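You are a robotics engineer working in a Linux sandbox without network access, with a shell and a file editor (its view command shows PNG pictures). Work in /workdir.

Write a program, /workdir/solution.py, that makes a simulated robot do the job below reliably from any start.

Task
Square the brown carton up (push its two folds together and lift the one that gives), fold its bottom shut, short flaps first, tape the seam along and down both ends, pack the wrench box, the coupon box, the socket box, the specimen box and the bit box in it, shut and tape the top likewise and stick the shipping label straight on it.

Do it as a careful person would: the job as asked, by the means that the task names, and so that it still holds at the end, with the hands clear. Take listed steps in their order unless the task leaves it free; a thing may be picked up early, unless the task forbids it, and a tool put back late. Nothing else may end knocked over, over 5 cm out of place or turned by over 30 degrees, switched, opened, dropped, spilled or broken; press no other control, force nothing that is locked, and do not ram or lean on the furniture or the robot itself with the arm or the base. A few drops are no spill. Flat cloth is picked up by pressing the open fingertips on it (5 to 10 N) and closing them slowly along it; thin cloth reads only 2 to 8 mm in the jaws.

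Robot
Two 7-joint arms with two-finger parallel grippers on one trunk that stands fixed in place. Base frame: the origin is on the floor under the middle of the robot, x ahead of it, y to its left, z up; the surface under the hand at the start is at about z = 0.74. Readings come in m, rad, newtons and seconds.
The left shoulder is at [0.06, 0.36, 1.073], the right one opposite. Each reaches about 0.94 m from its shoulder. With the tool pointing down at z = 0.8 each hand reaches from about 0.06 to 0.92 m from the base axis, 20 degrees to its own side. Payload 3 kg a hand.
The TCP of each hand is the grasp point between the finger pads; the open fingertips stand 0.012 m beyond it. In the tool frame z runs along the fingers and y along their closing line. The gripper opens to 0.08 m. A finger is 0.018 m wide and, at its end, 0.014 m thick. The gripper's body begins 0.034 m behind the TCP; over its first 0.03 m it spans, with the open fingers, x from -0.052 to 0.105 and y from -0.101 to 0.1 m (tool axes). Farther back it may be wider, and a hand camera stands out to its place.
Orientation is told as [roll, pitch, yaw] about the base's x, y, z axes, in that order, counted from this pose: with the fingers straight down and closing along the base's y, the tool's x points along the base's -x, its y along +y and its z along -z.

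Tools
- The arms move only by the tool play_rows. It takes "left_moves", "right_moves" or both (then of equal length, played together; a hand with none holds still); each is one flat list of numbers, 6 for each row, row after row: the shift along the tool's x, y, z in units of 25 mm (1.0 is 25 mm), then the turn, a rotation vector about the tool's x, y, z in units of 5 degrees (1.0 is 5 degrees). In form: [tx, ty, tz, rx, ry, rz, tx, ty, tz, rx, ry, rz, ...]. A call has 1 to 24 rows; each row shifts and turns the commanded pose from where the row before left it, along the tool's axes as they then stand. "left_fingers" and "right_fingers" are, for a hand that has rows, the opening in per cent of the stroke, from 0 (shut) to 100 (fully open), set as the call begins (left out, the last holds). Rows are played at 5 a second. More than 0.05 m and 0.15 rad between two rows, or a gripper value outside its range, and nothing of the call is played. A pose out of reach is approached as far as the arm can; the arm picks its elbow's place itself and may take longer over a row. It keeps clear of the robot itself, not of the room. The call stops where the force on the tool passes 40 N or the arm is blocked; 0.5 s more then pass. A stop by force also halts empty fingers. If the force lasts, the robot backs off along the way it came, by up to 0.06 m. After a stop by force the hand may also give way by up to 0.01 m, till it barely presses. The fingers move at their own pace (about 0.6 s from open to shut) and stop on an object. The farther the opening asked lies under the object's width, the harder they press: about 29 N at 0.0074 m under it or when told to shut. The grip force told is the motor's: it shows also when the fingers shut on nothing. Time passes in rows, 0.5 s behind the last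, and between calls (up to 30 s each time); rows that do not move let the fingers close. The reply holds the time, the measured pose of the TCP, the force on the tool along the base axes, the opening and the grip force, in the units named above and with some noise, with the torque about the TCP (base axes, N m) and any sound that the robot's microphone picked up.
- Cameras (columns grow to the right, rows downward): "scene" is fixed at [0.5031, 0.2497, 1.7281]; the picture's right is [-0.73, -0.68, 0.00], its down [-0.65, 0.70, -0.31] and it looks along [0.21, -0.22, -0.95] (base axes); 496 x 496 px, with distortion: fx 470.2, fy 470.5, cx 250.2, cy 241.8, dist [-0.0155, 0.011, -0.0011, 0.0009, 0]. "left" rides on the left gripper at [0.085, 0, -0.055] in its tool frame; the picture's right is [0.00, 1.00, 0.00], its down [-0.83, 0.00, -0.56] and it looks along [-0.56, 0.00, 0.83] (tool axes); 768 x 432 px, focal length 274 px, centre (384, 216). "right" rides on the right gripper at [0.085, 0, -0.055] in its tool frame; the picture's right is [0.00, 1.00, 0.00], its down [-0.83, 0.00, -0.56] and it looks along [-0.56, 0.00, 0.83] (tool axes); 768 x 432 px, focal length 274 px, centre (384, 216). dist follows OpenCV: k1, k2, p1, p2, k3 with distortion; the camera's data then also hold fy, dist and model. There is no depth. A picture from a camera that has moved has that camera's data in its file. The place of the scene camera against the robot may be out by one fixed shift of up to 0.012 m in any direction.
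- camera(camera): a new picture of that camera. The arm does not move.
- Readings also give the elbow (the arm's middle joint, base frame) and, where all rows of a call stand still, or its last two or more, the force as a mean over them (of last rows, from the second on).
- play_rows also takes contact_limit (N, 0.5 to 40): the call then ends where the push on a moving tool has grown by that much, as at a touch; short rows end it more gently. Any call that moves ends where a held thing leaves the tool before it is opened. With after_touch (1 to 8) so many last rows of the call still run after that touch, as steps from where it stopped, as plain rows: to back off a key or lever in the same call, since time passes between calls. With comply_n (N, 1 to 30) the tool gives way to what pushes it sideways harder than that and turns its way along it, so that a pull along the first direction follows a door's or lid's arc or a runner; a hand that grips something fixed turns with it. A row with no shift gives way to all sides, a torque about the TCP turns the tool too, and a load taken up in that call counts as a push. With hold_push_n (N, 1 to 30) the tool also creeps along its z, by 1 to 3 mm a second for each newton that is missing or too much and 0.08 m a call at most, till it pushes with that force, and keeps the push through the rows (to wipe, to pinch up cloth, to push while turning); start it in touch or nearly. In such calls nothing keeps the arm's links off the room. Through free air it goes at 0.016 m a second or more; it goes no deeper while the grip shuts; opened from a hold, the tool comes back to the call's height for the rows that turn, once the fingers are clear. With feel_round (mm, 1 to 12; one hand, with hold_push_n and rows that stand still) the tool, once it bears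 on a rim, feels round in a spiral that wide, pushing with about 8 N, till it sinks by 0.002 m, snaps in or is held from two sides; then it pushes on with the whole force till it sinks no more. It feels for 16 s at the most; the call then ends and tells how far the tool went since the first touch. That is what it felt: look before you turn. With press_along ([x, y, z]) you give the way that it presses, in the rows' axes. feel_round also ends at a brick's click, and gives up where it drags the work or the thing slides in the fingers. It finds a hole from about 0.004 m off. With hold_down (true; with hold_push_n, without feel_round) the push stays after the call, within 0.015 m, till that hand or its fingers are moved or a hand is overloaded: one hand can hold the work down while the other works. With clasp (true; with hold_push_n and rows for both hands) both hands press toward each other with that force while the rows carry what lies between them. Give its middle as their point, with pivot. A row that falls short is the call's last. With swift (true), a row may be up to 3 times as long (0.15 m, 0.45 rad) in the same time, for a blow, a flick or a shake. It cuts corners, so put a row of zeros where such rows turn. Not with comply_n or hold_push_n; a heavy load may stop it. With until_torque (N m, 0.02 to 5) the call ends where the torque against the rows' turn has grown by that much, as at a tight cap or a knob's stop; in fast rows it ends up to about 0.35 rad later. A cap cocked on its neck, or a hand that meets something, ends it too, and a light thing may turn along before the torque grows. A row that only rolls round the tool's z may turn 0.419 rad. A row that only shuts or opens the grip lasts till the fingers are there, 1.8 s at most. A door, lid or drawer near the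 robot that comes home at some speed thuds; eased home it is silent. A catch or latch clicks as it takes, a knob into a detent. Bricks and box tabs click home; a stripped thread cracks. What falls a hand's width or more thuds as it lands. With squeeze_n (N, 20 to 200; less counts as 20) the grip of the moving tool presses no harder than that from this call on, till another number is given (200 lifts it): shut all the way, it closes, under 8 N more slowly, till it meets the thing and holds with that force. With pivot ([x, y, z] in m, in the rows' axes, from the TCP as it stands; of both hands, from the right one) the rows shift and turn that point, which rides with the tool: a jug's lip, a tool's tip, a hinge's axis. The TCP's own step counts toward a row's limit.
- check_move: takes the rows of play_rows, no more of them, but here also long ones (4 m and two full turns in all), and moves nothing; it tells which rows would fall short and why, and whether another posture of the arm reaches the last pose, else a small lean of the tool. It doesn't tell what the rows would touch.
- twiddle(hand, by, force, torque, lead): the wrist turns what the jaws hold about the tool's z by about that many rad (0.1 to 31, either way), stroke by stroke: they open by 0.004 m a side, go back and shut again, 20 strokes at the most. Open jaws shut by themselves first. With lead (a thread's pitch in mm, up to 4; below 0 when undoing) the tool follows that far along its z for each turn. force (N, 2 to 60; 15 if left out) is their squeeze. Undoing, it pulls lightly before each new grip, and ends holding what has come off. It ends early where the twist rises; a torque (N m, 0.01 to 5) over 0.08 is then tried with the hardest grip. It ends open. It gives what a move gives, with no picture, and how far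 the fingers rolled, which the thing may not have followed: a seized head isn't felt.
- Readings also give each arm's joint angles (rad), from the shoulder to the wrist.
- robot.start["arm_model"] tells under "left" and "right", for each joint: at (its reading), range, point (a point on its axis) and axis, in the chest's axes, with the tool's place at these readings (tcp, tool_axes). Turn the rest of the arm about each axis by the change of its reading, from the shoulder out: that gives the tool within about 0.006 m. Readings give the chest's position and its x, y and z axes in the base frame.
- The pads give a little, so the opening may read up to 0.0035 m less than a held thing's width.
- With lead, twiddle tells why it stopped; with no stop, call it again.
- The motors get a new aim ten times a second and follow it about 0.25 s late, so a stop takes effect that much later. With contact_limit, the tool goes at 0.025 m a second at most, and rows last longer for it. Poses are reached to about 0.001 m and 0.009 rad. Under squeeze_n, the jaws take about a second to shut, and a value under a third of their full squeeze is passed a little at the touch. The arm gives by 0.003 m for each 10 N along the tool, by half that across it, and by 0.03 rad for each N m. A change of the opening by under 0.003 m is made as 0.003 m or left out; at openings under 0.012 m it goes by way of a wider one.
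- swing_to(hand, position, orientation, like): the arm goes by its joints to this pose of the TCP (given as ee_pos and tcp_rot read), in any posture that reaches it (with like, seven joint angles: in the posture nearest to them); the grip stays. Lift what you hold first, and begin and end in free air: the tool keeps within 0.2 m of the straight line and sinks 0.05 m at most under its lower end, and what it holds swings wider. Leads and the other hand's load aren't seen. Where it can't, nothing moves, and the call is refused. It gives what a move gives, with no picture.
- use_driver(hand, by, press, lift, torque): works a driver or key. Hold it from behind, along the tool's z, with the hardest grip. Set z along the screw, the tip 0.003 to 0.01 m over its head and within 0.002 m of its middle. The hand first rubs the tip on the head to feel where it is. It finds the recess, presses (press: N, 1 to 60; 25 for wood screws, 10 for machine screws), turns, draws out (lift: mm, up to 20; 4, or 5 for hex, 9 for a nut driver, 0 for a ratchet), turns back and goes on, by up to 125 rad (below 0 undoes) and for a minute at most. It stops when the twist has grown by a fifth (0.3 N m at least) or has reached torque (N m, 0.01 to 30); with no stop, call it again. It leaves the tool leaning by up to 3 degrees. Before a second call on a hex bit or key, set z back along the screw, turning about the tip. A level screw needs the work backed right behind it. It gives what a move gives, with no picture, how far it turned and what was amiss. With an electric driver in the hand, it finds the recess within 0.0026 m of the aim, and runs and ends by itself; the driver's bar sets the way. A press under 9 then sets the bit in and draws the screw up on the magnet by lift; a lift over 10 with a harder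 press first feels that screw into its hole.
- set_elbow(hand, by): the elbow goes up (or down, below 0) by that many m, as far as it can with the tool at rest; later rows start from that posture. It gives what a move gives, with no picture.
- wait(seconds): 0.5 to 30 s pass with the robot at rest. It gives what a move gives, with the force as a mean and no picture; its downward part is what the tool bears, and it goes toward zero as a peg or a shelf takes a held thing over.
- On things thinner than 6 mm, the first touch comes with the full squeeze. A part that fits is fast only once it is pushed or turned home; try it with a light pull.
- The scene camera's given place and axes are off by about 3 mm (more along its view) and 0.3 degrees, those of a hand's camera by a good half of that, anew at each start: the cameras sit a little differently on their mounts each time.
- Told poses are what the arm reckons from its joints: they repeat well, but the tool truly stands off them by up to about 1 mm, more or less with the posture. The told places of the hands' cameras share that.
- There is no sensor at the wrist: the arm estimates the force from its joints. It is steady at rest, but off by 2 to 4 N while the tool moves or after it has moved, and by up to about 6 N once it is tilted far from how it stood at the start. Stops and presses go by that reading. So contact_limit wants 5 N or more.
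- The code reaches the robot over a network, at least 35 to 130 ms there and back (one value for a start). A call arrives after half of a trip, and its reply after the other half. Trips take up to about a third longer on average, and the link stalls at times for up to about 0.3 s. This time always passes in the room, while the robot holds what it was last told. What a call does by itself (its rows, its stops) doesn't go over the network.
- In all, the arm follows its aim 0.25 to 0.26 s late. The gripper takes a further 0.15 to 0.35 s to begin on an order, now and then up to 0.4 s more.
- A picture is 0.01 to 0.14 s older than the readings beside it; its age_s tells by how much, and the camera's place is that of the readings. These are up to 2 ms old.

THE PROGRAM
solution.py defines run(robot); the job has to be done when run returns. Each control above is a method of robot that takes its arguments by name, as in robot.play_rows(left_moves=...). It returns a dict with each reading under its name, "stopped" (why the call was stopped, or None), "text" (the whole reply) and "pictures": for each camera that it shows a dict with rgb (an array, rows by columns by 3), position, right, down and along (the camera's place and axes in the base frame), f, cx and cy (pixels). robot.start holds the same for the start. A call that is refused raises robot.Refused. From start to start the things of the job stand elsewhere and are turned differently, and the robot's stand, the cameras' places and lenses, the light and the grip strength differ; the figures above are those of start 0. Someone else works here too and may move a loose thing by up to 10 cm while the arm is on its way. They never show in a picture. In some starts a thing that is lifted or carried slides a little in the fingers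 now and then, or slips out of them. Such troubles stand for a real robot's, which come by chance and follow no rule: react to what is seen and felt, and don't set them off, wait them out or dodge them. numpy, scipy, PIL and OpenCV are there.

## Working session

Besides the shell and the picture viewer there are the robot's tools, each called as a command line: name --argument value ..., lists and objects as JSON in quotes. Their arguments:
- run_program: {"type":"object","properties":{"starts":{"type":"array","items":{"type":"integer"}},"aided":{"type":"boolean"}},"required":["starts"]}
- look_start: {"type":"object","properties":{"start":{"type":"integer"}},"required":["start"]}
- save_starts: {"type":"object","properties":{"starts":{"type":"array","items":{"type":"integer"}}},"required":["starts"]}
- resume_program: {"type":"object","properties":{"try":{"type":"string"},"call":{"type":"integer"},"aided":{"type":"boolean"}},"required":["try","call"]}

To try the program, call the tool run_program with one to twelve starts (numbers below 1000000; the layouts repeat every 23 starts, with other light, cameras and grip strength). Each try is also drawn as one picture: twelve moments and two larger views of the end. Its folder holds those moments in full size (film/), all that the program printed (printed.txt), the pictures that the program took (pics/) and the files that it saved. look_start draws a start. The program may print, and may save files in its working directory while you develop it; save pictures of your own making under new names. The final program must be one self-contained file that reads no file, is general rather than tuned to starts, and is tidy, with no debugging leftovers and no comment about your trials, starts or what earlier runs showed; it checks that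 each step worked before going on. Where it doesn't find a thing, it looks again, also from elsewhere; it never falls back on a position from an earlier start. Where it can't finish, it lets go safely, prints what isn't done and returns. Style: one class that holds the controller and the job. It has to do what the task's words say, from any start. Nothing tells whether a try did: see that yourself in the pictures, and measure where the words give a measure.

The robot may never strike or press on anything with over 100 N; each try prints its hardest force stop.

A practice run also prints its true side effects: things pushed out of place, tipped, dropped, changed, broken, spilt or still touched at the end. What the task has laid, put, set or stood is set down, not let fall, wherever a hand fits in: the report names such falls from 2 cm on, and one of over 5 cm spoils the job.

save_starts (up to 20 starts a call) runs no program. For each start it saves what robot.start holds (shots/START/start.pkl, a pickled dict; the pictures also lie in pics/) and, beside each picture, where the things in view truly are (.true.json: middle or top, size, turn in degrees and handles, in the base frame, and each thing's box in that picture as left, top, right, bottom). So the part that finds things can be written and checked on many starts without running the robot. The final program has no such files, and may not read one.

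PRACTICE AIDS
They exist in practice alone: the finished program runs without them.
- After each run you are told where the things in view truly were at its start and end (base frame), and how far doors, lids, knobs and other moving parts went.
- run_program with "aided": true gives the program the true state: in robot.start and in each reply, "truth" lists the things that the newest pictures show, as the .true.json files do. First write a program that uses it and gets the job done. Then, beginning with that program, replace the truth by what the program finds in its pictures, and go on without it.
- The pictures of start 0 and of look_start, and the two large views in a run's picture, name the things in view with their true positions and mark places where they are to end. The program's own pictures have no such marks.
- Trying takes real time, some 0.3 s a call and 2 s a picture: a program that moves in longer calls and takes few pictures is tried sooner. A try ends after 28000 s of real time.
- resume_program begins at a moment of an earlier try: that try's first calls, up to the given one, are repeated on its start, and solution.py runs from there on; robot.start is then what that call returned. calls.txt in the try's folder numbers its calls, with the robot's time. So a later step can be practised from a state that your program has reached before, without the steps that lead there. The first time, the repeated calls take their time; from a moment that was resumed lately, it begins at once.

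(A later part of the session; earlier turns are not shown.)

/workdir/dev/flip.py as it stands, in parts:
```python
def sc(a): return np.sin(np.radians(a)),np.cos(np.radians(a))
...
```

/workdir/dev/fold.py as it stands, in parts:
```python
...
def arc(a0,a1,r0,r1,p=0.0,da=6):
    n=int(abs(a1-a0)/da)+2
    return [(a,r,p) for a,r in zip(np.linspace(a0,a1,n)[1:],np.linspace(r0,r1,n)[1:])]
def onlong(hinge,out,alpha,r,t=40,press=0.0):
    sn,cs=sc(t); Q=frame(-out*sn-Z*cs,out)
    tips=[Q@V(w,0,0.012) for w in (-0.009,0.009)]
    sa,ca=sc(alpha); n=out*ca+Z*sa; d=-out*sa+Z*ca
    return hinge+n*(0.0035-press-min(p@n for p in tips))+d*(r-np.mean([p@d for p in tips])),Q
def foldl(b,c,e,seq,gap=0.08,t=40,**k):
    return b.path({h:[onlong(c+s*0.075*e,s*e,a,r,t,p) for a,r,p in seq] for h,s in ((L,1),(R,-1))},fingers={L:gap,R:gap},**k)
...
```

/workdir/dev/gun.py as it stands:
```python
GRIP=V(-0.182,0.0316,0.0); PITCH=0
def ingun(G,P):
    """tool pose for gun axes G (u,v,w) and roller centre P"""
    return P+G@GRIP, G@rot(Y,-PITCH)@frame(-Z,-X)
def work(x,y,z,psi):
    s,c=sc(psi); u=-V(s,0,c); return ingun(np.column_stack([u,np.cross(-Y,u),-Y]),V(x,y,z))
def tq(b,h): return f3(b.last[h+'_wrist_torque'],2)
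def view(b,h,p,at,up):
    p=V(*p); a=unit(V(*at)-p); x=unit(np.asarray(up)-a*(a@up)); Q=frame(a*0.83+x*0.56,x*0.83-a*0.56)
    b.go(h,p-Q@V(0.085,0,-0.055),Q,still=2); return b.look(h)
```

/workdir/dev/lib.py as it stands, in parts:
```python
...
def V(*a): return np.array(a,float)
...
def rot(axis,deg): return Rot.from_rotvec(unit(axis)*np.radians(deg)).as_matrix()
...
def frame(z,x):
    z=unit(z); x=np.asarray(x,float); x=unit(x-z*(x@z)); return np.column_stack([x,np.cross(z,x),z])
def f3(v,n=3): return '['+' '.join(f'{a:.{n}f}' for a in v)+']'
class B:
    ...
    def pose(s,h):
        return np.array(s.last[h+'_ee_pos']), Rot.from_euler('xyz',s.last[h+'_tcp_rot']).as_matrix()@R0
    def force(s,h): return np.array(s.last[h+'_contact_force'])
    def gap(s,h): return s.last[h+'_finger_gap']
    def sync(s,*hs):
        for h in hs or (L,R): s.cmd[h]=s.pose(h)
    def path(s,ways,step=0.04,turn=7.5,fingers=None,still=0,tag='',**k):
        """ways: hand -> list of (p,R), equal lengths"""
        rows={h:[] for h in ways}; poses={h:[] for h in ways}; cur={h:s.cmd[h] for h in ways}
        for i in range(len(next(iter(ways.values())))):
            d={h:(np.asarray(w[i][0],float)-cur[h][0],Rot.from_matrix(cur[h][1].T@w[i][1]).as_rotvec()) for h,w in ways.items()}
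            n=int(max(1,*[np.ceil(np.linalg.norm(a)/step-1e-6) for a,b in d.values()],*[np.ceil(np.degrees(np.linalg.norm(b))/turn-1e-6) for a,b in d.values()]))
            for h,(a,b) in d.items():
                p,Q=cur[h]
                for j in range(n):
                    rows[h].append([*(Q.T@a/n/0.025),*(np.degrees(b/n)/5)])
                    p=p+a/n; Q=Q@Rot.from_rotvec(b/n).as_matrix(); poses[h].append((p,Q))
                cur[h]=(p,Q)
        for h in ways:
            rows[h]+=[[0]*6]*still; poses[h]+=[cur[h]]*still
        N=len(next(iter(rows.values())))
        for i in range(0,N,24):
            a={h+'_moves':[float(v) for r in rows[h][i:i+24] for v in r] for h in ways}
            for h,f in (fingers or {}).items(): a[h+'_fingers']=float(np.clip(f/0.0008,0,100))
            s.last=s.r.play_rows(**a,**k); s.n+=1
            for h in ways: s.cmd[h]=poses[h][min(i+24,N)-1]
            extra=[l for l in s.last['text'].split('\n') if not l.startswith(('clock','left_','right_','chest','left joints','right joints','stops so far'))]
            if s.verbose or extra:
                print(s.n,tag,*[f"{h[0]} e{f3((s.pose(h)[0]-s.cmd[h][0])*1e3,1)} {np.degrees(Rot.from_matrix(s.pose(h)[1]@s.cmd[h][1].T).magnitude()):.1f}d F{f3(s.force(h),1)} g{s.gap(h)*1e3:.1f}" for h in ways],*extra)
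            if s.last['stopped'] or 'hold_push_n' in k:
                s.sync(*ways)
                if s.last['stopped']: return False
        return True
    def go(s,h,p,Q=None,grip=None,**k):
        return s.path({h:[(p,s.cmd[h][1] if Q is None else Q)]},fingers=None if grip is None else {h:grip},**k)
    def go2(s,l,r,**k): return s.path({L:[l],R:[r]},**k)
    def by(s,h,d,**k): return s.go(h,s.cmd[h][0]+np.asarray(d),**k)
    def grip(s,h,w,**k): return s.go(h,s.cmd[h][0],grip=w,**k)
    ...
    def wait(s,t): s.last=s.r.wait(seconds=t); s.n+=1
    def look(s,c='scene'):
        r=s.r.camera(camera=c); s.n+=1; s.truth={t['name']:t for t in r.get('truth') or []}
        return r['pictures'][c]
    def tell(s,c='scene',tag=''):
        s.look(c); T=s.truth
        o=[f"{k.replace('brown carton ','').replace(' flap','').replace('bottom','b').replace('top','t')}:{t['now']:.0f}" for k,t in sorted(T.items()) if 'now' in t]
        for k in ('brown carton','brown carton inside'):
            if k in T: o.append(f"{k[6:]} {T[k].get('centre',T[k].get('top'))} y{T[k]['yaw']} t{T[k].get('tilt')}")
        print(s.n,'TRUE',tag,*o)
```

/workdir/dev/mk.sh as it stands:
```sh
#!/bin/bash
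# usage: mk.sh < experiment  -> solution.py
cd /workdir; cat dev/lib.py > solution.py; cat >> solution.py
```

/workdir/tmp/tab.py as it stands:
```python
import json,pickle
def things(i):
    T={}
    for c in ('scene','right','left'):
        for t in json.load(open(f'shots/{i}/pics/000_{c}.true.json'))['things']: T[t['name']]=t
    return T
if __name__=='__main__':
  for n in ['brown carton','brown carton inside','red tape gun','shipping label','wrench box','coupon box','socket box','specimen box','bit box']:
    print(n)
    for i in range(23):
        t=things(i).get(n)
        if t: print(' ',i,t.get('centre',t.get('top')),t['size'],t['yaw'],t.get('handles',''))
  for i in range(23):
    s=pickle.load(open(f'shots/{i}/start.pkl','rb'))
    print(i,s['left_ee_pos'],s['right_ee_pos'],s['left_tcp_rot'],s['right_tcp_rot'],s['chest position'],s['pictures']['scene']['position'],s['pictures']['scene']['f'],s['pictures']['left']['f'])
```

resume_program --try "029_start9" --call 227 --aided true

```text
start 9: the program ran to its end; ended at 561 s after 46 calls; force stops 0; side effects: none; picture: runs/030_start9/film.png
truly, at the start (base frame, m): brown carton middle [0.72, -0.01, 0.742], turned -90.0 degrees; wrench box middle [0.755, 0.295, 0.751], turned 1.0 degrees; brown carton inside top [0.678, -0.01, 0.818], turned -90.0 degrees; coupon box middle [0.71, 0.195, 0.752], turned -92.0 degrees; socket box middle [0.625, 0.195, 0.756], turned -87.0 degrees; specimen box middle [0.79, 0.195, 0.755], turned -86.0 degrees; bit box middle [0.87, 0.195, 0.754], turned -93.0 degrees; shipping label middle [0.893, -0.345, 0.815], turned -90.0 degrees; brown carton back bottom flap middle [0.634, -0.16, 0.751], turned to 0.0 degrees (shut 90.0, open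 0.0); brown carton back wall middle [0.72, -0.16, 0.751], turned to 178.0 degrees (shut 90.0, open 0.0); brown carton left bottom flap middle [0.638, 0.02, 0.748], turned to 0.0 degrees (shut 90.0, open 0.0); brown carton front bottom flap middle [0.634, -0.01, 0.742], turned to 0.0 degrees (shut 90.0, open 0.0); brown carton left wall middle [0.72, 0.02, 0.748], turned to 2.0 degrees (shut 90.0, open 0.0); brown carton back top flap middle [0.806, -0.16, 0.751], turned to 0.0 degrees (shut 90.0, open 0.0)
truly, at the end (base frame, m): brown carton middle [0.683, 0.019, 0.79], turned 0.0 degrees; wrench box middle [0.698, -0.082, 0.758], turned 0.0 degrees; brown carton inside top [0.683, -0.057, 0.748], turned 0.0 degrees; coupon box middle [0.695, -0.039, 0.759], turned 1.0 degrees; socket box middle [0.728, -0.061, 0.787], turned 0.0 degrees; specimen box middle [0.79, 0.195, 0.755], turned -86.0 degrees; bit box middle [0.87, 0.195, 0.754], turned -93.0 degrees; shipping label middle [0.893, -0.345, 0.815], turned -90.0 degrees; brown carton right top flap middle [0.79, -0.057, 0.872], turned to -0.0 degrees (shut 90.0, open 0.0); brown carton left top flap middle [0.577, -0.058, 0.872], turned to 0.0 degrees (shut 90.0, open 0.0); brown carton back top flap middle [0.684, -0.172, 0.84], turned to -86.6 degrees (shut 90.0, open 0.0); brown carton front top flap middle [0.683, 0.057, 0.841], turned to -85.4 degrees (shut 90.0, open 0.0); brown carton right wall middle [0.79, -0.058, 0.79], turned to 89.5 degrees (shut 90.0, open 0.0); brown carton back wall middle [0.684, -0.134, 0.79], turned to 90.5 degrees (shut 90.0, open 0.0); brown carton right bottom flap middle [0.752, -0.058, 0.745], turned to 89.7 degrees (shut 90.0, open 0.0); brown carton left wall middle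 [0.577, -0.058, 0.79], turned to 89.5 degrees (shut 90.0, open 0.0)
truly, parts that move: brown carton back bottom flap turns from 90 (shut) to 0 (open) degrees: 0 at the start, 0 to 89.9 on the way, 89.9 at the end; brown carton back wall turns from 90 (shut) to 0 (open) degrees: 178 at the start, 90.5 to 178 on the way, 90.5 at the end; brown carton left bottom flap turns from 90 (shut) to 0 (open) degrees: 0 at the start, 0 to 97.3 on the way, 89.7 at the end; brown carton front bottom flap turns from 90 (shut) to 0 (open) degrees: 0 at the start, 0 to 90 on the way, 89.9 at the end; brown carton left wall turns from 90 (shut) to 0 (open) degrees: 2 at the start, 2 to 89.5 on the way, 89.5 at the end; brown carton back top flap turns from 90 (shut) to 0 (open) degrees: 0 at the start, -143.4 to 0.9 on the way, -86.6 at the end; brown carton right bottom flap turns from 90 (shut) to 0 (open) degrees: 93.2 at the start, 89.7 to 93.2 on the way, 89.7 at the end; brown carton right wall turns from 90 (shut) to 0 (open) degrees: 89.5 at the start, 89.5 to 89.5 on the way, 89.5 at the end
wrench gap 0.0356 36.7
  F [-0.20 -0.30 -2.50] [0.13 -0.04 0.04]
   {'centre': [0.696, -0.081, 0.979], 'yaw': 0.0, 'tilt': 0}
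11  l e[-0.3 -0.2 8.7] 0.3d F[0.2 2.1 -0.9] g35.6 stopped in row 7 (left hand): the force on the tool changed by as much as was asked; the commanded pose now lies on the row's line, as far along as the tool got
  down False [0.6967 -0.0817 0.8057] [0.2 2.1 -0.9]
   {'centre': [0.696, -0.082, 0.794], 'yaw': 0.0, 'tilt': 0}
15 TRUE  back b:90 back t:-87 back wall:90 front t:-85 left t:0 left wall:90 right t:-0 right wall:90 carton [0.681, 0.018, 0.791] y0.0 t90 carton inside [0.681, -0.058, 0.748] y0.0 tNone
   {'centre': [0.696, -0.082, 0.758], 'yaw': 0.0, 'tilt': 0}
coupon gap 0.04 37.3
  F [0.30 1.00 -3.40] [0.06 0.02 -0.03]
   {'centre': [0.7, -0.039, 0.989], 'yaw': 0.0, 'tilt': 20}
26  l e[0.1 -0.7 3.8] 0.2d F[0.3 1.0 -2.7] g40.0 stopped in row 7 (left hand): the force on the tool changed by as much as was asked; the commanded pose now lies on the row's line, as far along as the tool got
  down False [0.7271 -0.0392 0.8058] [0.3 1.0 -2.7]
   {'centre': [0.7, -0.039, 0.805], 'yaw': 0.0, 'tilt': 20}
30 TRUE  back t:-86 back wall:90 front t:-85 left t:0 left wall:90 right b:90 right t:-0 right wall:90 carton [0.683, 0.019, 0.79] y0.0 t90 carton inside [0.683, -0.057, 0.748] y0.0 tNone
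   {'centre': [0.695, -0.039, 0.759], 'yaw': 1.0, 'tilt': 0}
socket gap 0.0518 37.0
  F [0.80 0.40 -2.80] [0.28 0.14 -0.05]
   {'centre': [0.728, -0.059, 0.976], 'yaw': 0.0, 'tilt': 0}
41  l e[0.9 -0.2 1.8] 0.1d F[-0.9 1.9 -2.0] g51.8 stopped in row 8 (left hand): the force on the tool changed by as much as was asked; the commanded pose now lies on the row's line, as far along as the tool got
  down False [0.7279 -0.0597 0.8068] [-0.9 1.9 -2.0]
   {'centre': [0.728, -0.059, 0.793], 'yaw': 0.0, 'tilt': 0}
45 TRUE  back t:-87 back wall:90 front t:-85 left t:0 left wall:90 right b:90 right t:-0 right wall:90 carton [0.683, 0.019, 0.79] y0.0 t90 carton inside [0.683, -0.057, 0.748] y0.0 tNone
   {'centre': [0.728, -0.061, 0.787], 'yaw': 0.0, 'tilt': 4}
```

```bash
cd /workdir; cat > dev/top.py <<'E'
def short_pose(c,s,alpha,r,gap,y=-0.03,press=0.0):
    """vertical right hand; the finger nearest to the hinge of the flap at c+s*0.105*X bears on it"""
    Q=frame(-Z,-Y); out=s*X; sa,ca=sc(alpha); n=out*ca+Z*sa; d=-out*sa+Z*ca
    tips=[out*(gap/2+w)-0.012*Z for w in ((0,0.014) if gap>0.02 else (-gap-0.014,0.014))]
    return c+0.105*out+y*Y+n*(0.0035-press-min(p@n for p in tips))+d*(r-min(tips,key=lambda p:p@n+1e-4*(p@d))@d),Q
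E
(cat dev/flip.py dev/fold.py dev/gun.py dev/top.py; cat <<'E'
def run(robot):
    b=B(robot); b.verbose=False
    cx,cy=0.682,-0.0595
    BOX={'wrench':((0.755,0.295),1,(0.15,0.036,0.022)),'coupon':((0.71,0.195),-92,(0.09,0.04,0.024)),'socket':((0.625,0.195),-87,(0.08,0.052,0.032)),'specimen':((0.79,0.195),-86,(0.072,0.04,0.03)),'bit':((0.87,0.195),-93,(0.06,0.045,0.028))}
    def pack(n,off,pitch,depth,x,y,camx,zt):
        (bx,by),yaw,(l,w,h)=BOX[n]; e=rot(Z,yaw)@X
        if e@V(-1,1,0)<0: e=-e     # camera side
        Q=frame(-Z,e); Q=Q@rot(Y,pitch); tip=V(bx,by,0.74+h-depth)+e*off; p=tip-Q@V(0,0,0.012)
        b.go(L,V(p[0],p[1],0.99),frame(-Z,Y)); b.go(L,p+0.15*Z,Q,grip=w+0.02,still=2); b.go(L,p+0.03*Z); b.go(L,p,step=0.01,still=2); b.grip(L,0,still=2); print(n,'gap',b.gap(L),b.last['left_grasp_force'])
        b.by(L,0.03*Z,step=0.01); b.go(L,V(p[0],p[1],0.99),frame(-Z,e))
        Q1=frame(-Z,camx*X); p1=V(cx+x,cy+y,zt+0.012)
        b.go(L,V(p1[0],p1[1],0.99),Q1,still=2)
        b.go(L,p1+0.02*Z); ok=b.go(L,p1,step=0.005,still=2,contact_limit=8); print('  down',ok,f3(b.pose(L)[0],4),f3(b.force(L),1))
        b.look(L); print('  ',{k:v for k,v in b.truth[n+' box'].items() if k in('centre','yaw','tilt')})
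        b.grip(L,w+0.008,still=3); b.go(L,V(p1[0],p1[1],0.99),still=2); b.tell(L); print('  ',{k:v for k,v in b.truth[n+' box'].items() if k in('centre','yaw','tilt')})
    pack('wrench',-0.05,15,0.012,0.046,-0.028,-1,0.795)
    pack('socket',-0.025,25,0.013,0.046,0.021,-1,0.795)
    pack('coupon',0,0,0.012,-0.04,-0.028,1,0.795)
    pack('specimen',0,0,0.012,0.02,0.022,-1,0.798)
    pack('bit',0,0,0.012,0.044,-0.028,-1,0.795)
    b.go(L,V(0.62,0.2,1.0),frame(-Z,Y)); b.tell()
E
) | dev/mk.sh
```

```text
(no output)
```

resume_program --try "029_start9" --call 227 --aided true

```text
start 9: the program ran to its end; ended at 607 s after 72 calls; force stops 0; side effects: none; picture: runs/031_start9/film.png
truly, at the start (base frame, m): brown carton middle [0.72, -0.01, 0.742], turned -90.0 degrees; wrench box middle [0.755, 0.295, 0.751], turned 1.0 degrees; brown carton inside top [0.678, -0.01, 0.818], turned -90.0 degrees; coupon box middle [0.71, 0.195, 0.752], turned -92.0 degrees; socket box middle [0.625, 0.195, 0.756], turned -87.0 degrees; specimen box middle [0.79, 0.195, 0.755], turned -86.0 degrees; bit box middle [0.87, 0.195, 0.754], turned -93.0 degrees; shipping label middle [0.893, -0.345, 0.815], turned -90.0 degrees; brown carton back bottom flap middle [0.634, -0.16, 0.751], turned to 0.0 degrees (shut 90.0, open 0.0); brown carton back wall middle [0.72, -0.16, 0.751], turned to 178.0 degrees (shut 90.0, open 0.0); brown carton left bottom flap middle [0.638, 0.02, 0.748], turned to 0.0 degrees (shut 90.0, open 0.0); brown carton front bottom flap middle [0.634, -0.01, 0.742], turned to 0.0 degrees (shut 90.0, open 0.0); brown carton left wall middle [0.72, 0.02, 0.748], turned to 2.0 degrees (shut 90.0, open 0.0); brown carton back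 top flap middle [0.806, -0.16, 0.751], turned to 0.0 degrees (shut 90.0, open 0.0)
truly, at the end (base frame, m): brown carton middle [0.68, 0.03, 0.79], turned 3.0 degrees; wrench box middle [0.755, 0.295, 0.751], turned 1.0 degrees; brown carton inside top [0.684, -0.046, 0.748], turned 3.0 degrees; coupon box middle [0.71, 0.195, 0.752], turned -92.0 degrees; socket box middle [0.625, 0.195, 0.756], turned -87.0 degrees; specimen box middle [0.79, 0.195, 0.755], turned -86.0 degrees; bit box middle [0.87, 0.195, 0.754], turned -93.0 degrees; shipping label middle [0.893, -0.345, 0.815], turned -90.0 degrees; brown carton right top flap middle [0.792, -0.039, 0.873], turned to -0.0 degrees (shut 90.0, open 0.0); brown carton front top flap middle [0.678, 0.069, 0.841], turned to -85.4 degrees (shut 90.0, open 0.0); brown carton back top flap middle [0.693, -0.161, 0.841], turned to -86.5 degrees (shut 90.0, open 0.0); brown carton right wall middle [0.792, -0.04, 0.79], turned to 89.5 degrees (shut 90.0, open 0.0); red tape gun middle [0.745, -0.476, 0.769], turned 10.0 degrees; brown carton back wall middle [0.69, -0.123, 0.791], turned to 90.5 degrees (shut 90.0, open 0.0); brown carton left top flap middle [0.578, -0.052, 0.873], turned to 0.0 degrees (shut 90.0, open 0.0); brown carton right bottom flap middle [0.754, -0.042, 0.746], turned to 90.2 degrees (shut 90.0, open 0.0)
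truly, parts that move: brown carton back bottom flap turns from 90 (shut) to 0 (open) degrees: 0 at the start, 0 to 89.8 on the way, 89.8 at the end; brown carton back wall turns from 90 (shut) to 0 (open) degrees: 178 at the start, 90.5 to 178 on the way, 90.5 at the end; brown carton left bottom flap turns from 90 (shut) to 0 (open) degrees: 0 at the start, 0 to 94.3 on the way, 94.2 at the end; brown carton front bottom flap turns from 90 (shut) to 0 (open) degrees: 0 at the start, 0 to 89.9 on the way, 89.9 at the end; brown carton left wall turns from 90 (shut) to 0 (open) degrees: 2 at the start, 2 to 89.5 on the way, 89.5 at the end; brown carton back top flap turns from 90 (shut) to 0 (open) degrees: 0 at the start, -86.6 to 0 on the way, -86.5 at the end; brown carton front top flap turns from 90 (shut) to 0 (open) degrees: -85.4 at the start, -94.8 to -85.3 on the way, -85.4 at the end; brown carton left top flap turns from 90 (shut) to 0 (open) degrees: 0 at the start, 0 to 0 on the way, 0 at the end
295, 0.751], 'yaw': 1.0, 'tilt': 0}
14 TRUE  back t:-87 back wall:90 front t:-85 left t:0 left wall:90 right b:90 right t:-0 right wall:90 carton [0.681, 0.018, 0.79] y0.0 t90 carton inside [0.681, -0.059, 0.748] y0.0 tNone
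   {'centre': [0.755, 0.295, 0.751], 'yaw': 1.0, 'tilt': 0}
socket gap 0.0 28.5
  down True [0.7296 -0.0145 0.8374] [-0.3 1.2 1.3]
   {'centre': [0.625, 0.195, 0.756], 'yaw': -87.0, 'tilt': 0}
28 TRUE  back t:-86 back wall:90 front t:-85 left t:0 left wall:90 right b:90 right t:-0 right wall:90 carton [0.68, 0.031, 0.79] y4.0 t90 carton inside [0.685, -0.046, 0.748] y4.0 tNone
   {'centre': [0.625, 0.195, 0.756], 'yaw': -87.0, 'tilt': 0}
coupon gap 0.0 29.3
  down True [0.6442 -0.0629 0.8374] [-1.0 0.9 0.5]
   {'centre': [0.71, 0.195, 0.752], 'yaw': -92.0, 'tilt': 0}
42 TRUE  back t:-86 back wall:90 front t:-85 left b:94 left t:0 left wall:90 right t:-0 right wall:90 carton [0.68, 0.031, 0.79] y4.0 t90 carton inside [0.685, -0.046, 0.748] y4.0 tNone
   {'centre': [0.71, 0.195, 0.752], 'yaw': -92.0, 'tilt': 0}
specimen gap 0.0 25.9
  down True [0.7041 -0.0130 0.8405] [0.8 0.7 1.2]
   {'centre': [0.79, 0.195, 0.755], 'yaw': -86.0, 'tilt': 0}
56 TRUE  back t:-86 back wall:90 front b:90 front t:-85 left t:0 left wall:90 right t:-0 right wall:90 carton [0.68, 0.031, 0.79] y4.0 t90 carton inside [0.685, -0.046, 0.748] y4.0 tNone
   {'centre': [0.79, 0.195, 0.755], 'yaw': -86.0, 'tilt': 0}
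57  l e[-45.1 -38.5 31.3] 24.1d F[-0.5 0.8 -0.1] g47.9 left hand out of reach, approached as far as the arm can: row 9 (row 9: the arm is stretched; short by 0.007 m and 0.035 rad)
bit gap 0.0 25.1
64  l e[96.2 232.4 29.6] 65.0d F[-0.6 0.7 -0.6] g0.0 left hand out of reach, approached as far as the arm can: row 1 (row 1: the arm is stretched; short by 0.013 m and 0.07 rad)
  down True [0.8232 0.1448 0.8371] [0.8 0.7 0.9]
   {'centre': [0.87, 0.195, 0.754], 'yaw': -93.0, 'tilt': 0}
70 TRUE  back t:-86 back wall:90 front t:-85 left t:0 right b:90 right t:-0 right wall:90 carton [0.68, 0.03, 0.79] y3.0 t90 carton inside [0.684, -0.046, 0.748] y3.0 tNone
   {'centre': [0.87, 0.195, 0.754], 'yaw': -93.0, 'tilt': 0}
71  l e[203.4 -52.4 19.9] 24.0d F[-0.1 -0.4 0.1] g52.9 left hand out of reach, approached as far as the arm can: row 1 (row 1: the arm is stretched; short by 0.023 m and 0.122 rad)
72 TRUE  back t:-86 back wall:90 front t:-85 left t:0 right b:90 right t:-0 right wall:90 carton [0.68, 0.03, 0.79] y3.0 t90 carton inside [0.684, -0.046, 0.748] y3.0 tNone
```

```bash
cd /workdir; python3 dev/sheet.py last 2 0.8 -3:; tail -1 runs/031_start9/calls.txt
```

```text
/workdir/runs/031_start9 12 (1228, 741)
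299 607.3 s camera
```

View /workdir/tmp/m.png

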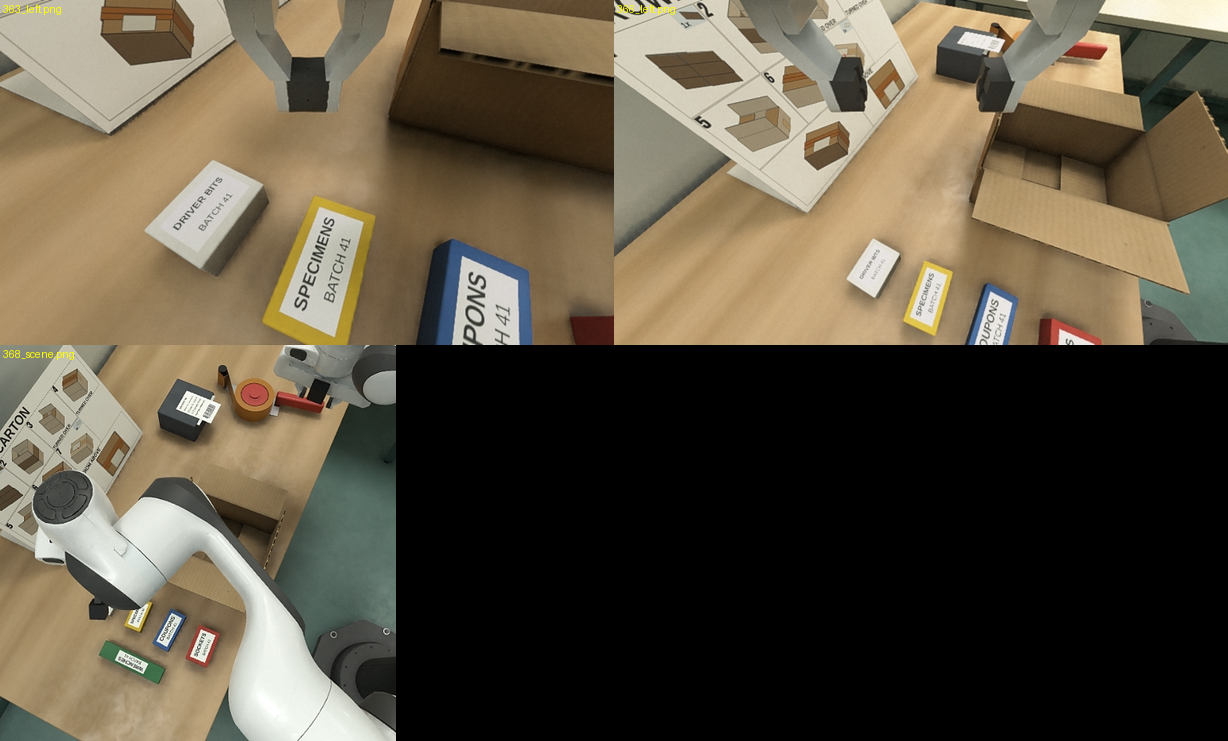

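```bash
cd /workdir; grep -n "sync" runs/028_start9/solution.py runs/021_start9/solution.py; sed -n 36,47p runs/028_start9/solution.py
```

```text
runs/028_start9/solution.py:19:    def sync(s,*hs):
runs/028_start9/solution.py:45:                s.sync(*ways)
runs/028_start9/solution.py:55:        s.last=s.r.swing_to(hand=h,position=[float(v) for v in p],orientation=[float(v) for v in Rot.from_matrix(Q@R0).as_euler('xyz')],**a); s.n+=1; s.sync(h)
runs/021_start9/solution.py:19:    def sync(s,*hs):
runs/021_start9/solution.py:45:                s.sync(*ways)
runs/021_start9/solution.py:55:        s.last=s.r.swing_to(hand=h,position=[float(v) for v in p],orientation=[float(v) for v in Rot.from_matrix(Q@R0).as_euler('xyz')],**a); s.n+=1; s.sync(h)
        for i in range(0,N,24):
            a={h+'_moves':[float(v) for r in rows[h][i:i+24] for v in r] for h in ways}
            for h,f in (fingers or {}).items(): a[h+'_fingers']=float(np.clip(f/0.0008,0,100))
            s.last=s.r.play_rows(**a,**k); s.n+=1
            for h in ways: s.cmd[h]=poses[h][min(i+24,N)-1]
            extra=[l for l in s.last['text'].split('\n') if not l.startswith(('clock','left_','right_','chest','left joints','right joints','stops so far'))]
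            if s.verbose or extra:
                print(s.n,tag,*[f"{h[0]} e{f3((s.pose(h)[0]-s.cmd[h][0])*1e3,1)} {np.degrees(Rot.from_matrix(s.pose(h)[1]@s.cmd[h][1].T).magnitude()):.1f}d F{f3(s.force(h),1)} g{s.gap(h)*1e3:.1f}" for h in ways],*extra)
            if s.last['stopped'] or any('short' in e or 'reach' in e for e in extra) or 'hold_push_n' in k:
                s.sync(*ways)
                if s.last['stopped']: return False
        return True
```

```bash
cd /workdir; python3 - <<'E'
s=open('dev/lib.py').read()
s=s.replace("""            if s.last['stopped'] or 'hold_push_n' in k:
                s.sync(*ways)
""","""            if 'out of reach' in s.last['text'] and not s.last['stopped']:
                s.sync(*ways); raise RuntimeError('reach')
            if s.last['stopped'] or 'hold_push_n' in k:
                s.sync(*ways)
""")
s+='''def stretch(h,p,Q):
    d=p-0.2104*Q[:,2]-V(0.06,0.36 if h==L else -0.36,1.073); a=d@Q[:,2]
    return np.hypot(np.sqrt(d@d-a*a)-0.088,a)
'''
open('dev/lib.py','w').write(s)
E
python3 - <<'E'
import sys; sys.path.insert(0,'/workdir/tmp')
import os; os.chdir('/workdir')
from tab import things
import numpy as np
for i in range(10):
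    T=things(i); print(i,end=' ')
    for n in ['wrench box','coupon box','socket box','specimen box','bit box','red tape gun','shipping label','brown carton']:
        t=T.get(n)
        print(f"{n[:4]}({t['centre'][0]:.3f},{t['centre'][1]:.3f},{t['yaw']:.0f})" if t else n[:4]+'-',end=' ')
    print()
E
(cat dev/flip.py dev/fold.py dev/gun.py dev/top.py; cat <<'E'
def run(robot):
    b=B(robot); b.verbose=False
    cx,cy=0.682,-0.0595
    BOX={'wrench':((0.755,0.295),1,(0.15,0.036,0.022)),'coupon':((0.71,0.195),-92,(0.09,0.04,0.024)),'socket':((0.625,0.195),-87,(0.08,0.052,0.032)),'specimen':((0.79,0.195),-86,(0.072,0.04,0.03)),'bit':((0.87,0.195),-3,(0.045,0.06,0.028))}
    def pack(n,off,pitch,depth,x,y,camx,zt):
        (bx,by),yaw,(l,w,h)=BOX[n]; e=rot(Z,yaw)@X
        if e@V(-1,1,0)<0: e=-e     # camera side
        if n in('wrench','bit'): e=-e
        Q=frame(-Z,e); Q=Q@rot(Y,pitch); tip=V(bx,by,0.74+h-depth)+e*off; p=tip-Q@V(0,0,0.012)
        print(n,stretch(L,p,Q))
        b.go(L,V(0.66,0.2,0.99),frame(-Z,Y)); b.go(L,p+0.08*Z,Q,grip=w+0.02,still=2); b.go(L,p+0.03*Z); b.go(L,p,step=0.01,still=2); b.grip(L,0,still=2); print(n,'gap',b.gap(L),b.last['left_grasp_force'])
        b.by(L,0.06*Z,step=0.015); b.go(L,V(0.68,0.2,0.99),frame(-Z,Y))
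        Q1=frame(-Z,camx*X); p1=V(cx+x,cy+y,zt+0.012)
        b.go(L,V(p1[0],p1[1],0.99),Q1,still=2)
        b.go(L,p1+0.02*Z); ok=b.go(L,p1,step=0.005,still=2,contact_limit=8); print('  down',ok,f3(b.pose(L)[0],4),f3(b.force(L),1))
        b.look(L); print('  ',{k:v for k,v in b.truth[n+' box'].items() if k in('centre','yaw','tilt')})
        b.grip(L,w+0.008,still=3); b.go(L,V(p1[0],p1[1],0.99),still=2); b.look(L); print('  ',{k:v for k,v in b.truth[n+' box'].items() if k in('centre','yaw','tilt')})
    pack('wrench',-0.05,15,0.012,-0.046,-0.028,1,0.795)
    pack('socket',-0.025,25,0.013,0.046,0.021,-1,0.795)
    pack('coupon',0,0,0.012,-0.04,-0.028,1,0.795)
    pack('specimen',0,0,0.012,0.02,0.022,-1,0.798)
    pack('bit',0,15,0.012,0.044,-0.018,-1,0.80)
    b.go(L,V(0.62,0.2,1.0),frame(-Z,Y)); b.tell()
E
) | dev/mk.sh
```

```text
0 wren(0.759,0.342,-6) coup(0.698,0.168,-103) sock(0.621,0.214,-81) spec(0.769,0.220,-82) bit (0.856,0.149,-96) red (0.739,-0.422,26) ship(0.939,-0.351,-96) brow(0.681,-0.005,-91) 
1 wren(0.685,0.309,-6) coup(0.706,0.167,-84) sock(0.604,0.187,-60) spec(0.796,0.221,-93) bit (0.884,0.154,-110) red - ship(0.898,-0.281,-98) brow(0.737,-0.024,-96) 
2 wren(0.793,0.320,-2) coup(0.707,0.199,-85) sock(0.605,0.168,-106) spec(0.782,0.198,-104) bit (0.899,0.223,-78) red - ship(0.863,-0.309,-90) brow(0.676,-0.018,-89) 
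3 wren(0.759,0.273,1) coup(0.714,0.175,-77) sock(0.638,0.181,-87) spec(0.794,0.185,-90) bit (0.890,0.154,-86) red - ship(0.882,-0.305,-117) brow(0.662,0.001,-89) 
4 wren(0.710,0.318,29) coup(0.700,0.163,-99) sock(0.597,0.169,-92) spec(0.789,0.174,-96) bit (0.867,0.165,-54) red - ship(0.958,-0.336,-86) brow(0.717,-0.027,-96) 
5 wren(0.825,0.312,-19) coup(0.706,0.184,-81) sock(0.621,0.253,-85) spec(0.772,0.208,-93) bit (0.861,0.204,-105) red - ship(0.908,-0.290,-90) brow(0.705,-0.013,-102) 
6 wren(0.793,0.303,28) coup(0.709,0.163,-81) sock(0.633,0.235,-97) spec(0.781,0.180,-72) bit (0.885,0.118,-72) red - ship(0.939,-0.333,-94) brow(0.720,-0.015,-112) 
7 wren(0.796,0.321,-22) coup(0.721,0.204,-77) sock(0.613,0.258,-108) spec(0.795,0.171,-85) bit (0.901,0.129,-84) red - ship(0.872,-0.319,-102) brow(0.690,-0.053,-65) 
8 wren(0.783,0.326,4) coup(0.720,0.206,-85) sock(0.625,0.268,-79) spec(0.816,0.222,-81) bit (0.883,0.130,-111) red - ship(0.843,-0.338,-85) brow(0.752,-0.014,-92) 
9 wren(0.755,0.295,1) coup(0.710,0.195,-92) sock(0.625,0.195,-87) spec(0.790,0.195,-86) bit (0.870,0.195,-93) red - ship(0.893,-0.345,-90) brow(0.720,-0.010,-90) 
```

resume_program --try "029_start9" --call 227 --aided true

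```text
start 9: the program ran to its end; ended at 614 s after 72 calls; force stops 0; side effects: none; picture: runs/032_start9/film.png
truly, at the start (base frame, m): brown carton middle [0.72, -0.01, 0.742], turned -90.0 degrees; wrench box middle [0.755, 0.295, 0.751], turned 1.0 degrees; brown carton inside top [0.678, -0.01, 0.818], turned -90.0 degrees; coupon box middle [0.71, 0.195, 0.752], turned -92.0 degrees; socket box middle [0.625, 0.195, 0.756], turned -87.0 degrees; specimen box middle [0.79, 0.195, 0.755], turned -86.0 degrees; bit box middle [0.87, 0.195, 0.754], turned -93.0 degrees; shipping label middle [0.893, -0.345, 0.815], turned -90.0 degrees; brown carton back bottom flap middle [0.634, -0.16, 0.751], turned to 0.0 degrees (shut 90.0, open 0.0); brown carton back wall middle [0.72, -0.16, 0.751], turned to 178.0 degrees (shut 90.0, open 0.0); brown carton left bottom flap middle [0.638, 0.02, 0.748], turned to 0.0 degrees (shut 90.0, open 0.0); brown carton front bottom flap middle [0.634, -0.01, 0.742], turned to 0.0 degrees (shut 90.0, open 0.0); brown carton left wall middle [0.72, 0.02, 0.748], turned to 2.0 degrees (shut 90.0, open 0.0); brown carton back top flap middle [0.806, -0.16, 0.751], turned to 0.0 degrees (shut 90.0, open 0.0)
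truly, at the end (base frame, m): brown carton middle [0.679, 0.016, 0.79], turned 2.0 degrees; wrench box middle [0.683, -0.089, 0.758], turned 2.0 degrees; brown carton inside top [0.682, -0.061, 0.748], turned 2.0 degrees; coupon box middle [0.641, -0.087, 0.781], turned 180.0 degrees; socket box middle [0.714, -0.037, 0.763], turned 0.0 degrees; specimen box middle [0.697, -0.037, 0.793], turned 0.0 degrees; bit box middle [0.732, -0.083, 0.801], turned 91.0 degrees; shipping label middle [0.893, -0.345, 0.815], turned -90.0 degrees; brown carton front top flap middle [0.677, 0.054, 0.842], turned to -85.2 degrees (shut 90.0, open 0.0); brown carton back top flap middle [0.688, -0.176, 0.84], turned to -86.5 degrees (shut 90.0, open 0.0); brown carton left top flap middle [0.576, -0.065, 0.872], turned to 0.0 degrees (shut 90.0, open 0.0); red tape gun middle [0.745, -0.476, 0.769], turned 10.0 degrees; brown carton back wall middle [0.686, -0.137, 0.79], turned to 90.5 degrees (shut 90.0, open 0.0); brown carton right top flap middle [0.789, -0.056, 0.872], turned to -0.0 degrees (shut 90.0, open 0.0); brown carton left wall middle [0.576, -0.065, 0.79], turned to 89.5 degrees (shut 90.0, open 0.0); brown carton front bottom flap middle [0.68, -0.022, 0.742], turned to 89.9 degrees (shut 90.0, open 0.0)
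truly, parts that move: brown carton back bottom flap turns from 90 (shut) to 0 (open) degrees: 0 at the start, 0 to 89.9 on the way, 89.9 at the end; brown carton back wall turns from 90 (shut) to 0 (open) degrees: 178 at the start, 90.5 to 178 on the way, 90.5 at the end; brown carton left bottom flap turns from 90 (shut) to 0 (open) degrees: 0 at the start, 0 to 94.3 on the way, 89.7 at the end; brown carton front bottom flap turns from 90 (shut) to 0 (open) degrees: 0 at the start, 0 to 89.9 on the way, 89.9 at the end; brown carton left wall turns from 90 (shut) to 0 (open) degrees: 2 at the start, 2 to 89.5 on the way, 89.5 at the end; brown carton back top flap turns from 90 (shut) to 0 (open) degrees: 0 at the start, -87.5 to 0 on the way, -86.5 at the end; brown carton front top flap turns from 90 (shut) to 0 (open) degrees: -85.4 at the start, -108.4 to -85.2 on the way, -85.2 at the end; brown carton left top flap turns from 90 (shut) to 0 (open) degrees: 0 at the start, 0 to 0 on the way, 0 at the end
wrench 0.5228071325328326
wrench gap 0.0356 37.0
  down True [0.6356 -0.0874 0.8072] [0.1 -0.3 -0.1]
   {'centre': [0.684, -0.087, 0.783], 'yaw': 0.0, 'tilt': 15}
   {'centre': [0.681, -0.087, 0.758], 'yaw': 0.0, 'tilt': 0}
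socket 0.5598019355898847
socket gap 0.0518 36.8
  down True [0.7274 -0.0391 0.8069] [-0.2 0.3 -1.8]
   {'centre': [0.706, -0.039, 0.782], 'yaw': 0.0, 'tilt': 25}
   {'centre': [0.715, -0.037, 0.763], 'yaw': 0.0, 'tilt': 0}
coupon 0.5908998659089594
coupon gap 0.04 37.3
  down True [0.6415 -0.0877 0.8072] [-0.3 1.7 -1.0]
   {'centre': [0.641, -0.087, 0.795], 'yaw': 180.0, 'tilt': 0}
   {'centre': [0.641, -0.088, 0.781], 'yaw': 180.0, 'tilt': 0}
specimen 0.666875341752443
specimen gap 0.0392 37.0
  down True [0.7017 -0.0374 0.8096] [0.1 1.1 0.4]
   {'centre': [0.702, -0.037, 0.795], 'yaw': 0.0, 'tilt': 0}
   {'centre': [0.697, -0.037, 0.793], 'yaw': 0.0, 'tilt': 5}
bit 0.6959284438448856
bit gap 0.0598 37.3
66  l e[0.5 -0.4 27.7] 0.2d F[0.3 0.2 1.4] g59.8 stopped in row 3 (left hand): the force on the tool changed by as much as was asked; the commanded pose now lies on the row's line, as far along as the tool got
  down False [0.7265 -0.0779 0.8397] [0.3 0.2 1.4]
   {'centre': [0.726, -0.077, 0.827], 'yaw': 90.0, 'tilt': 11}
   {'centre': [0.732, -0.083, 0.801], 'yaw': 91.0, 'tilt': 51}
72 TRUE  back t:-86 back wall:90 front b:90 front t:-85 left t:0 left wall:90 right t:-0 carton [0.679, 0.016, 0.79] y2.0 t90 carton inside [0.682, -0.061, 0.748] y2.0 tNone
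```

```bash
cd /workdir; cat runs/032_start9/printed.txt | cut -c1-200; python3 dev/sheet.py last 2 0.8 -3:; tail -1 runs/032_start9/calls.txt
```

```text
wrench 0.5228071325328326
wrench gap 0.0356 37.0
  down True [0.6356 -0.0874 0.8072] [0.1 -0.3 -0.1]
   {'centre': [0.684, -0.087, 0.783], 'yaw': 0.0, 'tilt': 15}
   {'centre': [0.681, -0.087, 0.758], 'yaw': 0.0, 'tilt': 0}
socket 0.5598019355898847
socket gap 0.0518 36.8
  down True [0.7274 -0.0391 0.8069] [-0.2 0.3 -1.8]
   {'centre': [0.706, -0.039, 0.782], 'yaw': 0.0, 'tilt': 25}
   {'centre': [0.715, -0.037, 0.763], 'yaw': 0.0, 'tilt': 0}
coupon 0.5908998659089594
coupon gap 0.04 37.3
  down True [0.6415 -0.0877 0.8072] [-0.3 1.7 -1.0]
   {'centre': [0.641, -0.087, 0.795], 'yaw': 180.0, 'tilt': 0}
   {'centre': [0.641, -0.088, 0.781], 'yaw': 180.0, 'tilt': 0}
specimen 0.666875341752443
specimen gap 0.0392 37.0
  down True [0.7017 -0.0374 0.8096] [0.1 1.1 0.4]
   {'centre': [0.702, -0.037, 0.795], 'yaw': 0.0, 'tilt': 0}
   {'centre': [0.697, -0.037, 0.793], 'yaw': 0.0, 'tilt': 5}
bit 0.6959284438448856
bit gap 0.0598 37.3
66  l e[0.5 -0.4 27.7] 0.2d F[0.3 0.2 1.4] g59.8 stopped in row 3 (left hand): the force on the tool changed by as much as was asked; the commanded pose now lies on the row's line, as far along as the
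  down False [0.7265 -0.0779 0.8397] [0.3 0.2 1.4]
   {'centre': [0.726, -0.077, 0.827], 'yaw': 90.0, 'tilt': 11}
   {'centre': [0.732, -0.083, 0.801], 'yaw': 91.0, 'tilt': 51}
72 TRUE  back t:-86 back wall:90 front b:90 front t:-85 left t:0 left wall:90 right t:-0 carton [0.679, 0.016, 0.79] y2.0 t90 carton inside [0.682, -0.061, 0.748] y2.0 tNone
/workdir/runs/032_start9 12 (1228, 741)
299 613.6 s camera
```

View /workdir/tmp/m.png

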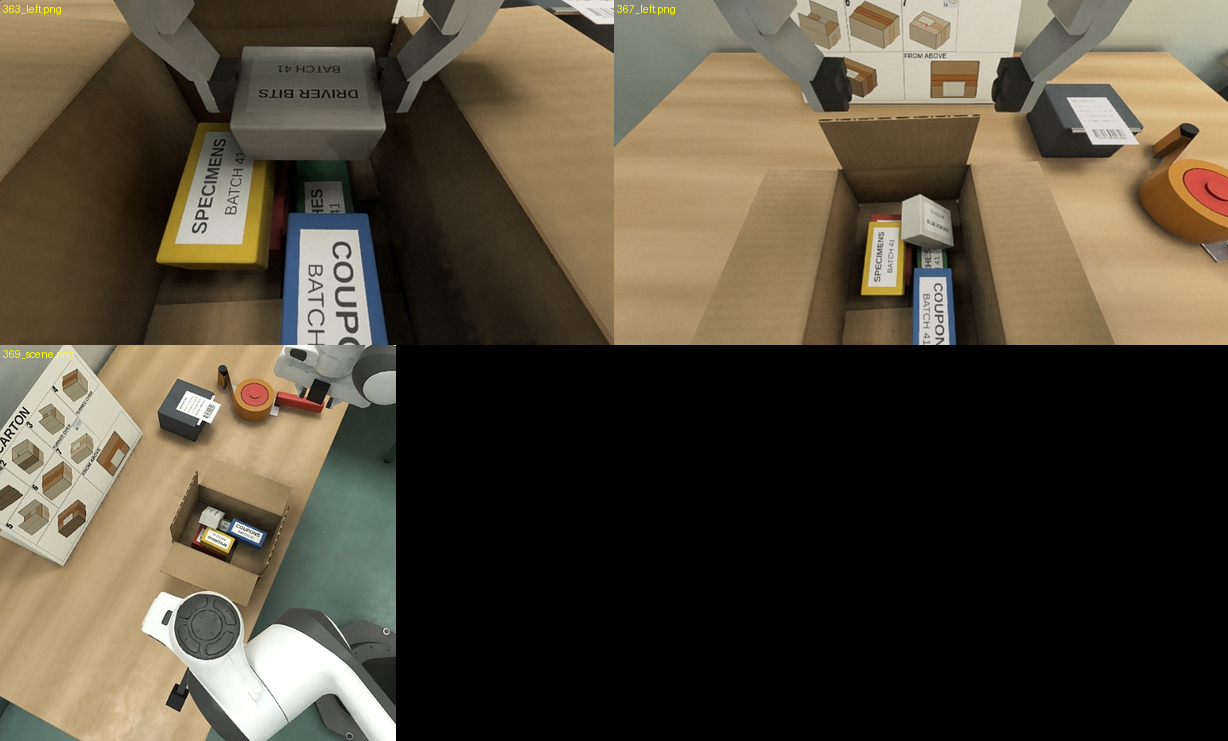

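```bash
cd /workdir; cat > dev/top.py <<'E'
def short_pose(c,W,s,alpha,r,y=-0.035,press=0.0):
    """vertical right hand, open; the finger nearest to the hinge of the flap at c+s*0.105*X bears on it"""
    Q=W@frame(-Z,-Y); out=s*W@X; sa,ca=sc(alpha); n=out*ca+Z*sa; d=-out*sa+Z*ca
    tip=out*(0.04+0.014*np.clip((alpha-80)/20,0,1))-0.012*Z
    low=min((out*(0.04+w)-0.012*Z)@n for w in (0,0.014))
    return c+0.105*out+y*W@Y+n*(0.0035-press-low)+d*(r-tip@d),Q
E
(cat dev/flip.py dev/fold.py dev/gun.py dev/top.py; cat <<'E'
def run(robot):
    b=B(robot); b.verbose=False
    cx,cy=0.682,-0.0595
    BOX={'wrench':((0.755,0.295),1,(0.15,0.036,0.022)),'coupon':((0.71,0.195),-92,(0.09,0.04,0.024)),'socket':((0.625,0.195),-87,(0.08,0.052,0.032)),'specimen':((0.79,0.195),-86,(0.072,0.04,0.03)),'bit':((0.87,0.195),-3,(0.045,0.06,0.028))}
    def pack(n,off,pitch,depth,x,y,camx,zt):
        (bx,by),yaw,(l,w,h)=BOX[n]; e=rot(Z,yaw)@X
        if e@V(-1,1,0)<0: e=-e     # camera side
        if n in('wrench','bit'): e=-e
        Q=frame(-Z,e); Q=Q@rot(Y,pitch); tip=V(bx,by,0.74+h-depth)+e*off; p=tip-Q@V(0,0,0.012)
        b.go(L,V(0.66,0.2,0.99),frame(-Z,Y)); b.go(L,p+0.08*Z,Q,grip=w+0.02); b.go(L,p+0.03*Z); b.go(L,p,step=0.01,still=2); b.grip(L,0,still=2)
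        b.by(L,0.06*Z,step=0.015); b.go(L,V(0.68,0.2,0.99),frame(-Z,Y))
        Q1=frame(-Z,camx*X); p1=V(cx+x,cy+y,zt+0.012)
        b.go(L,V(p1[0],p1[1],0.99),Q1)
        b.go(L,p1+0.02*Z); ok=b.go(L,p1,step=0.005,still=2,contact_limit=8)
        b.grip(L,w+0.008,still=3); b.go(L,V(p1[0],p1[1],0.99),still=2)
    pack('wrench',-0.05,15,0.012,-0.046,-0.028,1,0.795)
    pack('socket',0,0,0.012,0.046,0.021,-1,0.795)
    pack('specimen',0,0,0.012,-0.046,0.021,1,0.795)
    pack('coupon',0,0,0.012,-0.035,-0.028,1,0.795)
    pack('bit',0,15,0.012,0.046,0.015,-1,0.80)
    b.go(L,V(0.62,0.2,1.0),frame(-Z,Y)); b.tell()
    b.verbose=True
    t=b.truth['brown carton inside']; W=rot(Z,(t['yaw']+90)%180-90); c=V(*t['top'][:2],0.8355); cl=c+0.0035*Z; e=W@Y
    Q=W@frame(V(0,-sc(15)[0],-sc(15)[1]),Y); p=cl+0.085*e-Q@V(0.009,0,0.012)*V(1,0,1)-0.002*Z
    b.go2((p+0.1*Z,Q),short_pose(c,W,-1,0,0.11,press=-0.01),fingers={L:0.05,R:0.08})
    b.go2((p+0.01*Z,Q),short_pose(c,W,-1,0,0.05,press=-0.01)); b.go(L,p,step=0.004,still=2)
    b.path({R:[short_pose(c,W,-1,a,0.05-0.01*a/120) for a in np.linspace(0,120,21)]},still=2); b.tell(); b.wait(10)
    b.path({R:[short_pose(c,W,-1,a,0.04) for a in np.linspace(110,60,6)]+[short_pose(c,W,-1,0,0.11,press=-0.0),short_pose(c,W,1,0,0.11,press=-0.01),short_pose(c,W,1,0,0.05,press=-0.01)]}); b.tell()
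    p=c-0.035*e+0.0155*Z; Q=b.cmd[R][1]
    b.path({R:[short_pose(c,W,1,a,0.055) for a in np.linspace(0,42,8)]+[(p+0.04*Z,Q)]},step=0.01,still=2); b.tell()
    b.go(R,p,step=0.008,still=2); b.tell()
    def sweep(h,s):
        b.go(h,*onlong(cl+s*0.075*e,s*e,-90,0.11,50,-0.03),grip=0.06)
        b.path({h:[onlong(cl+s*0.075*e,s*e,-105,0.10,50,0),onlong(cl+s*0.075*e,s*e,-105,0.063,50,0)]},step=0.015)
        for A in (np.linspace(-100,0,14),np.linspace(8,90,12)):
            b.path({h:[onlong(cl+s*0.075*e,s*e,a,np.interp(a,[-100,0,90],[0.063,0.055,0.045]),np.interp(a,[-60,30],[50,40]),0.002*(a>0)) for a in A]},still=2); b.tell()
    b.by(L,V(0,0.03,0.04)); b.by(L,V(0,0.09,0)); sweep(L,1)
    b.by(R,0.03*Z,step=0.01); b.by(R,V(0,-0.16,0.03)); b.tell(); sweep(R,-1); b.wait(10)
    foldl(b,cl,e,arc(90,20,0.045,0.06,-0.002),gap=0.06,still=2)
    b.go2(*[(b.cmd[h][0]+V(0,s*0.1,0.08),b.cmd[h][1]) for h,s in ((L,1),(R,-1))]); b.tell()
E
) | dev/mk.sh
```

```text
(no output)
```

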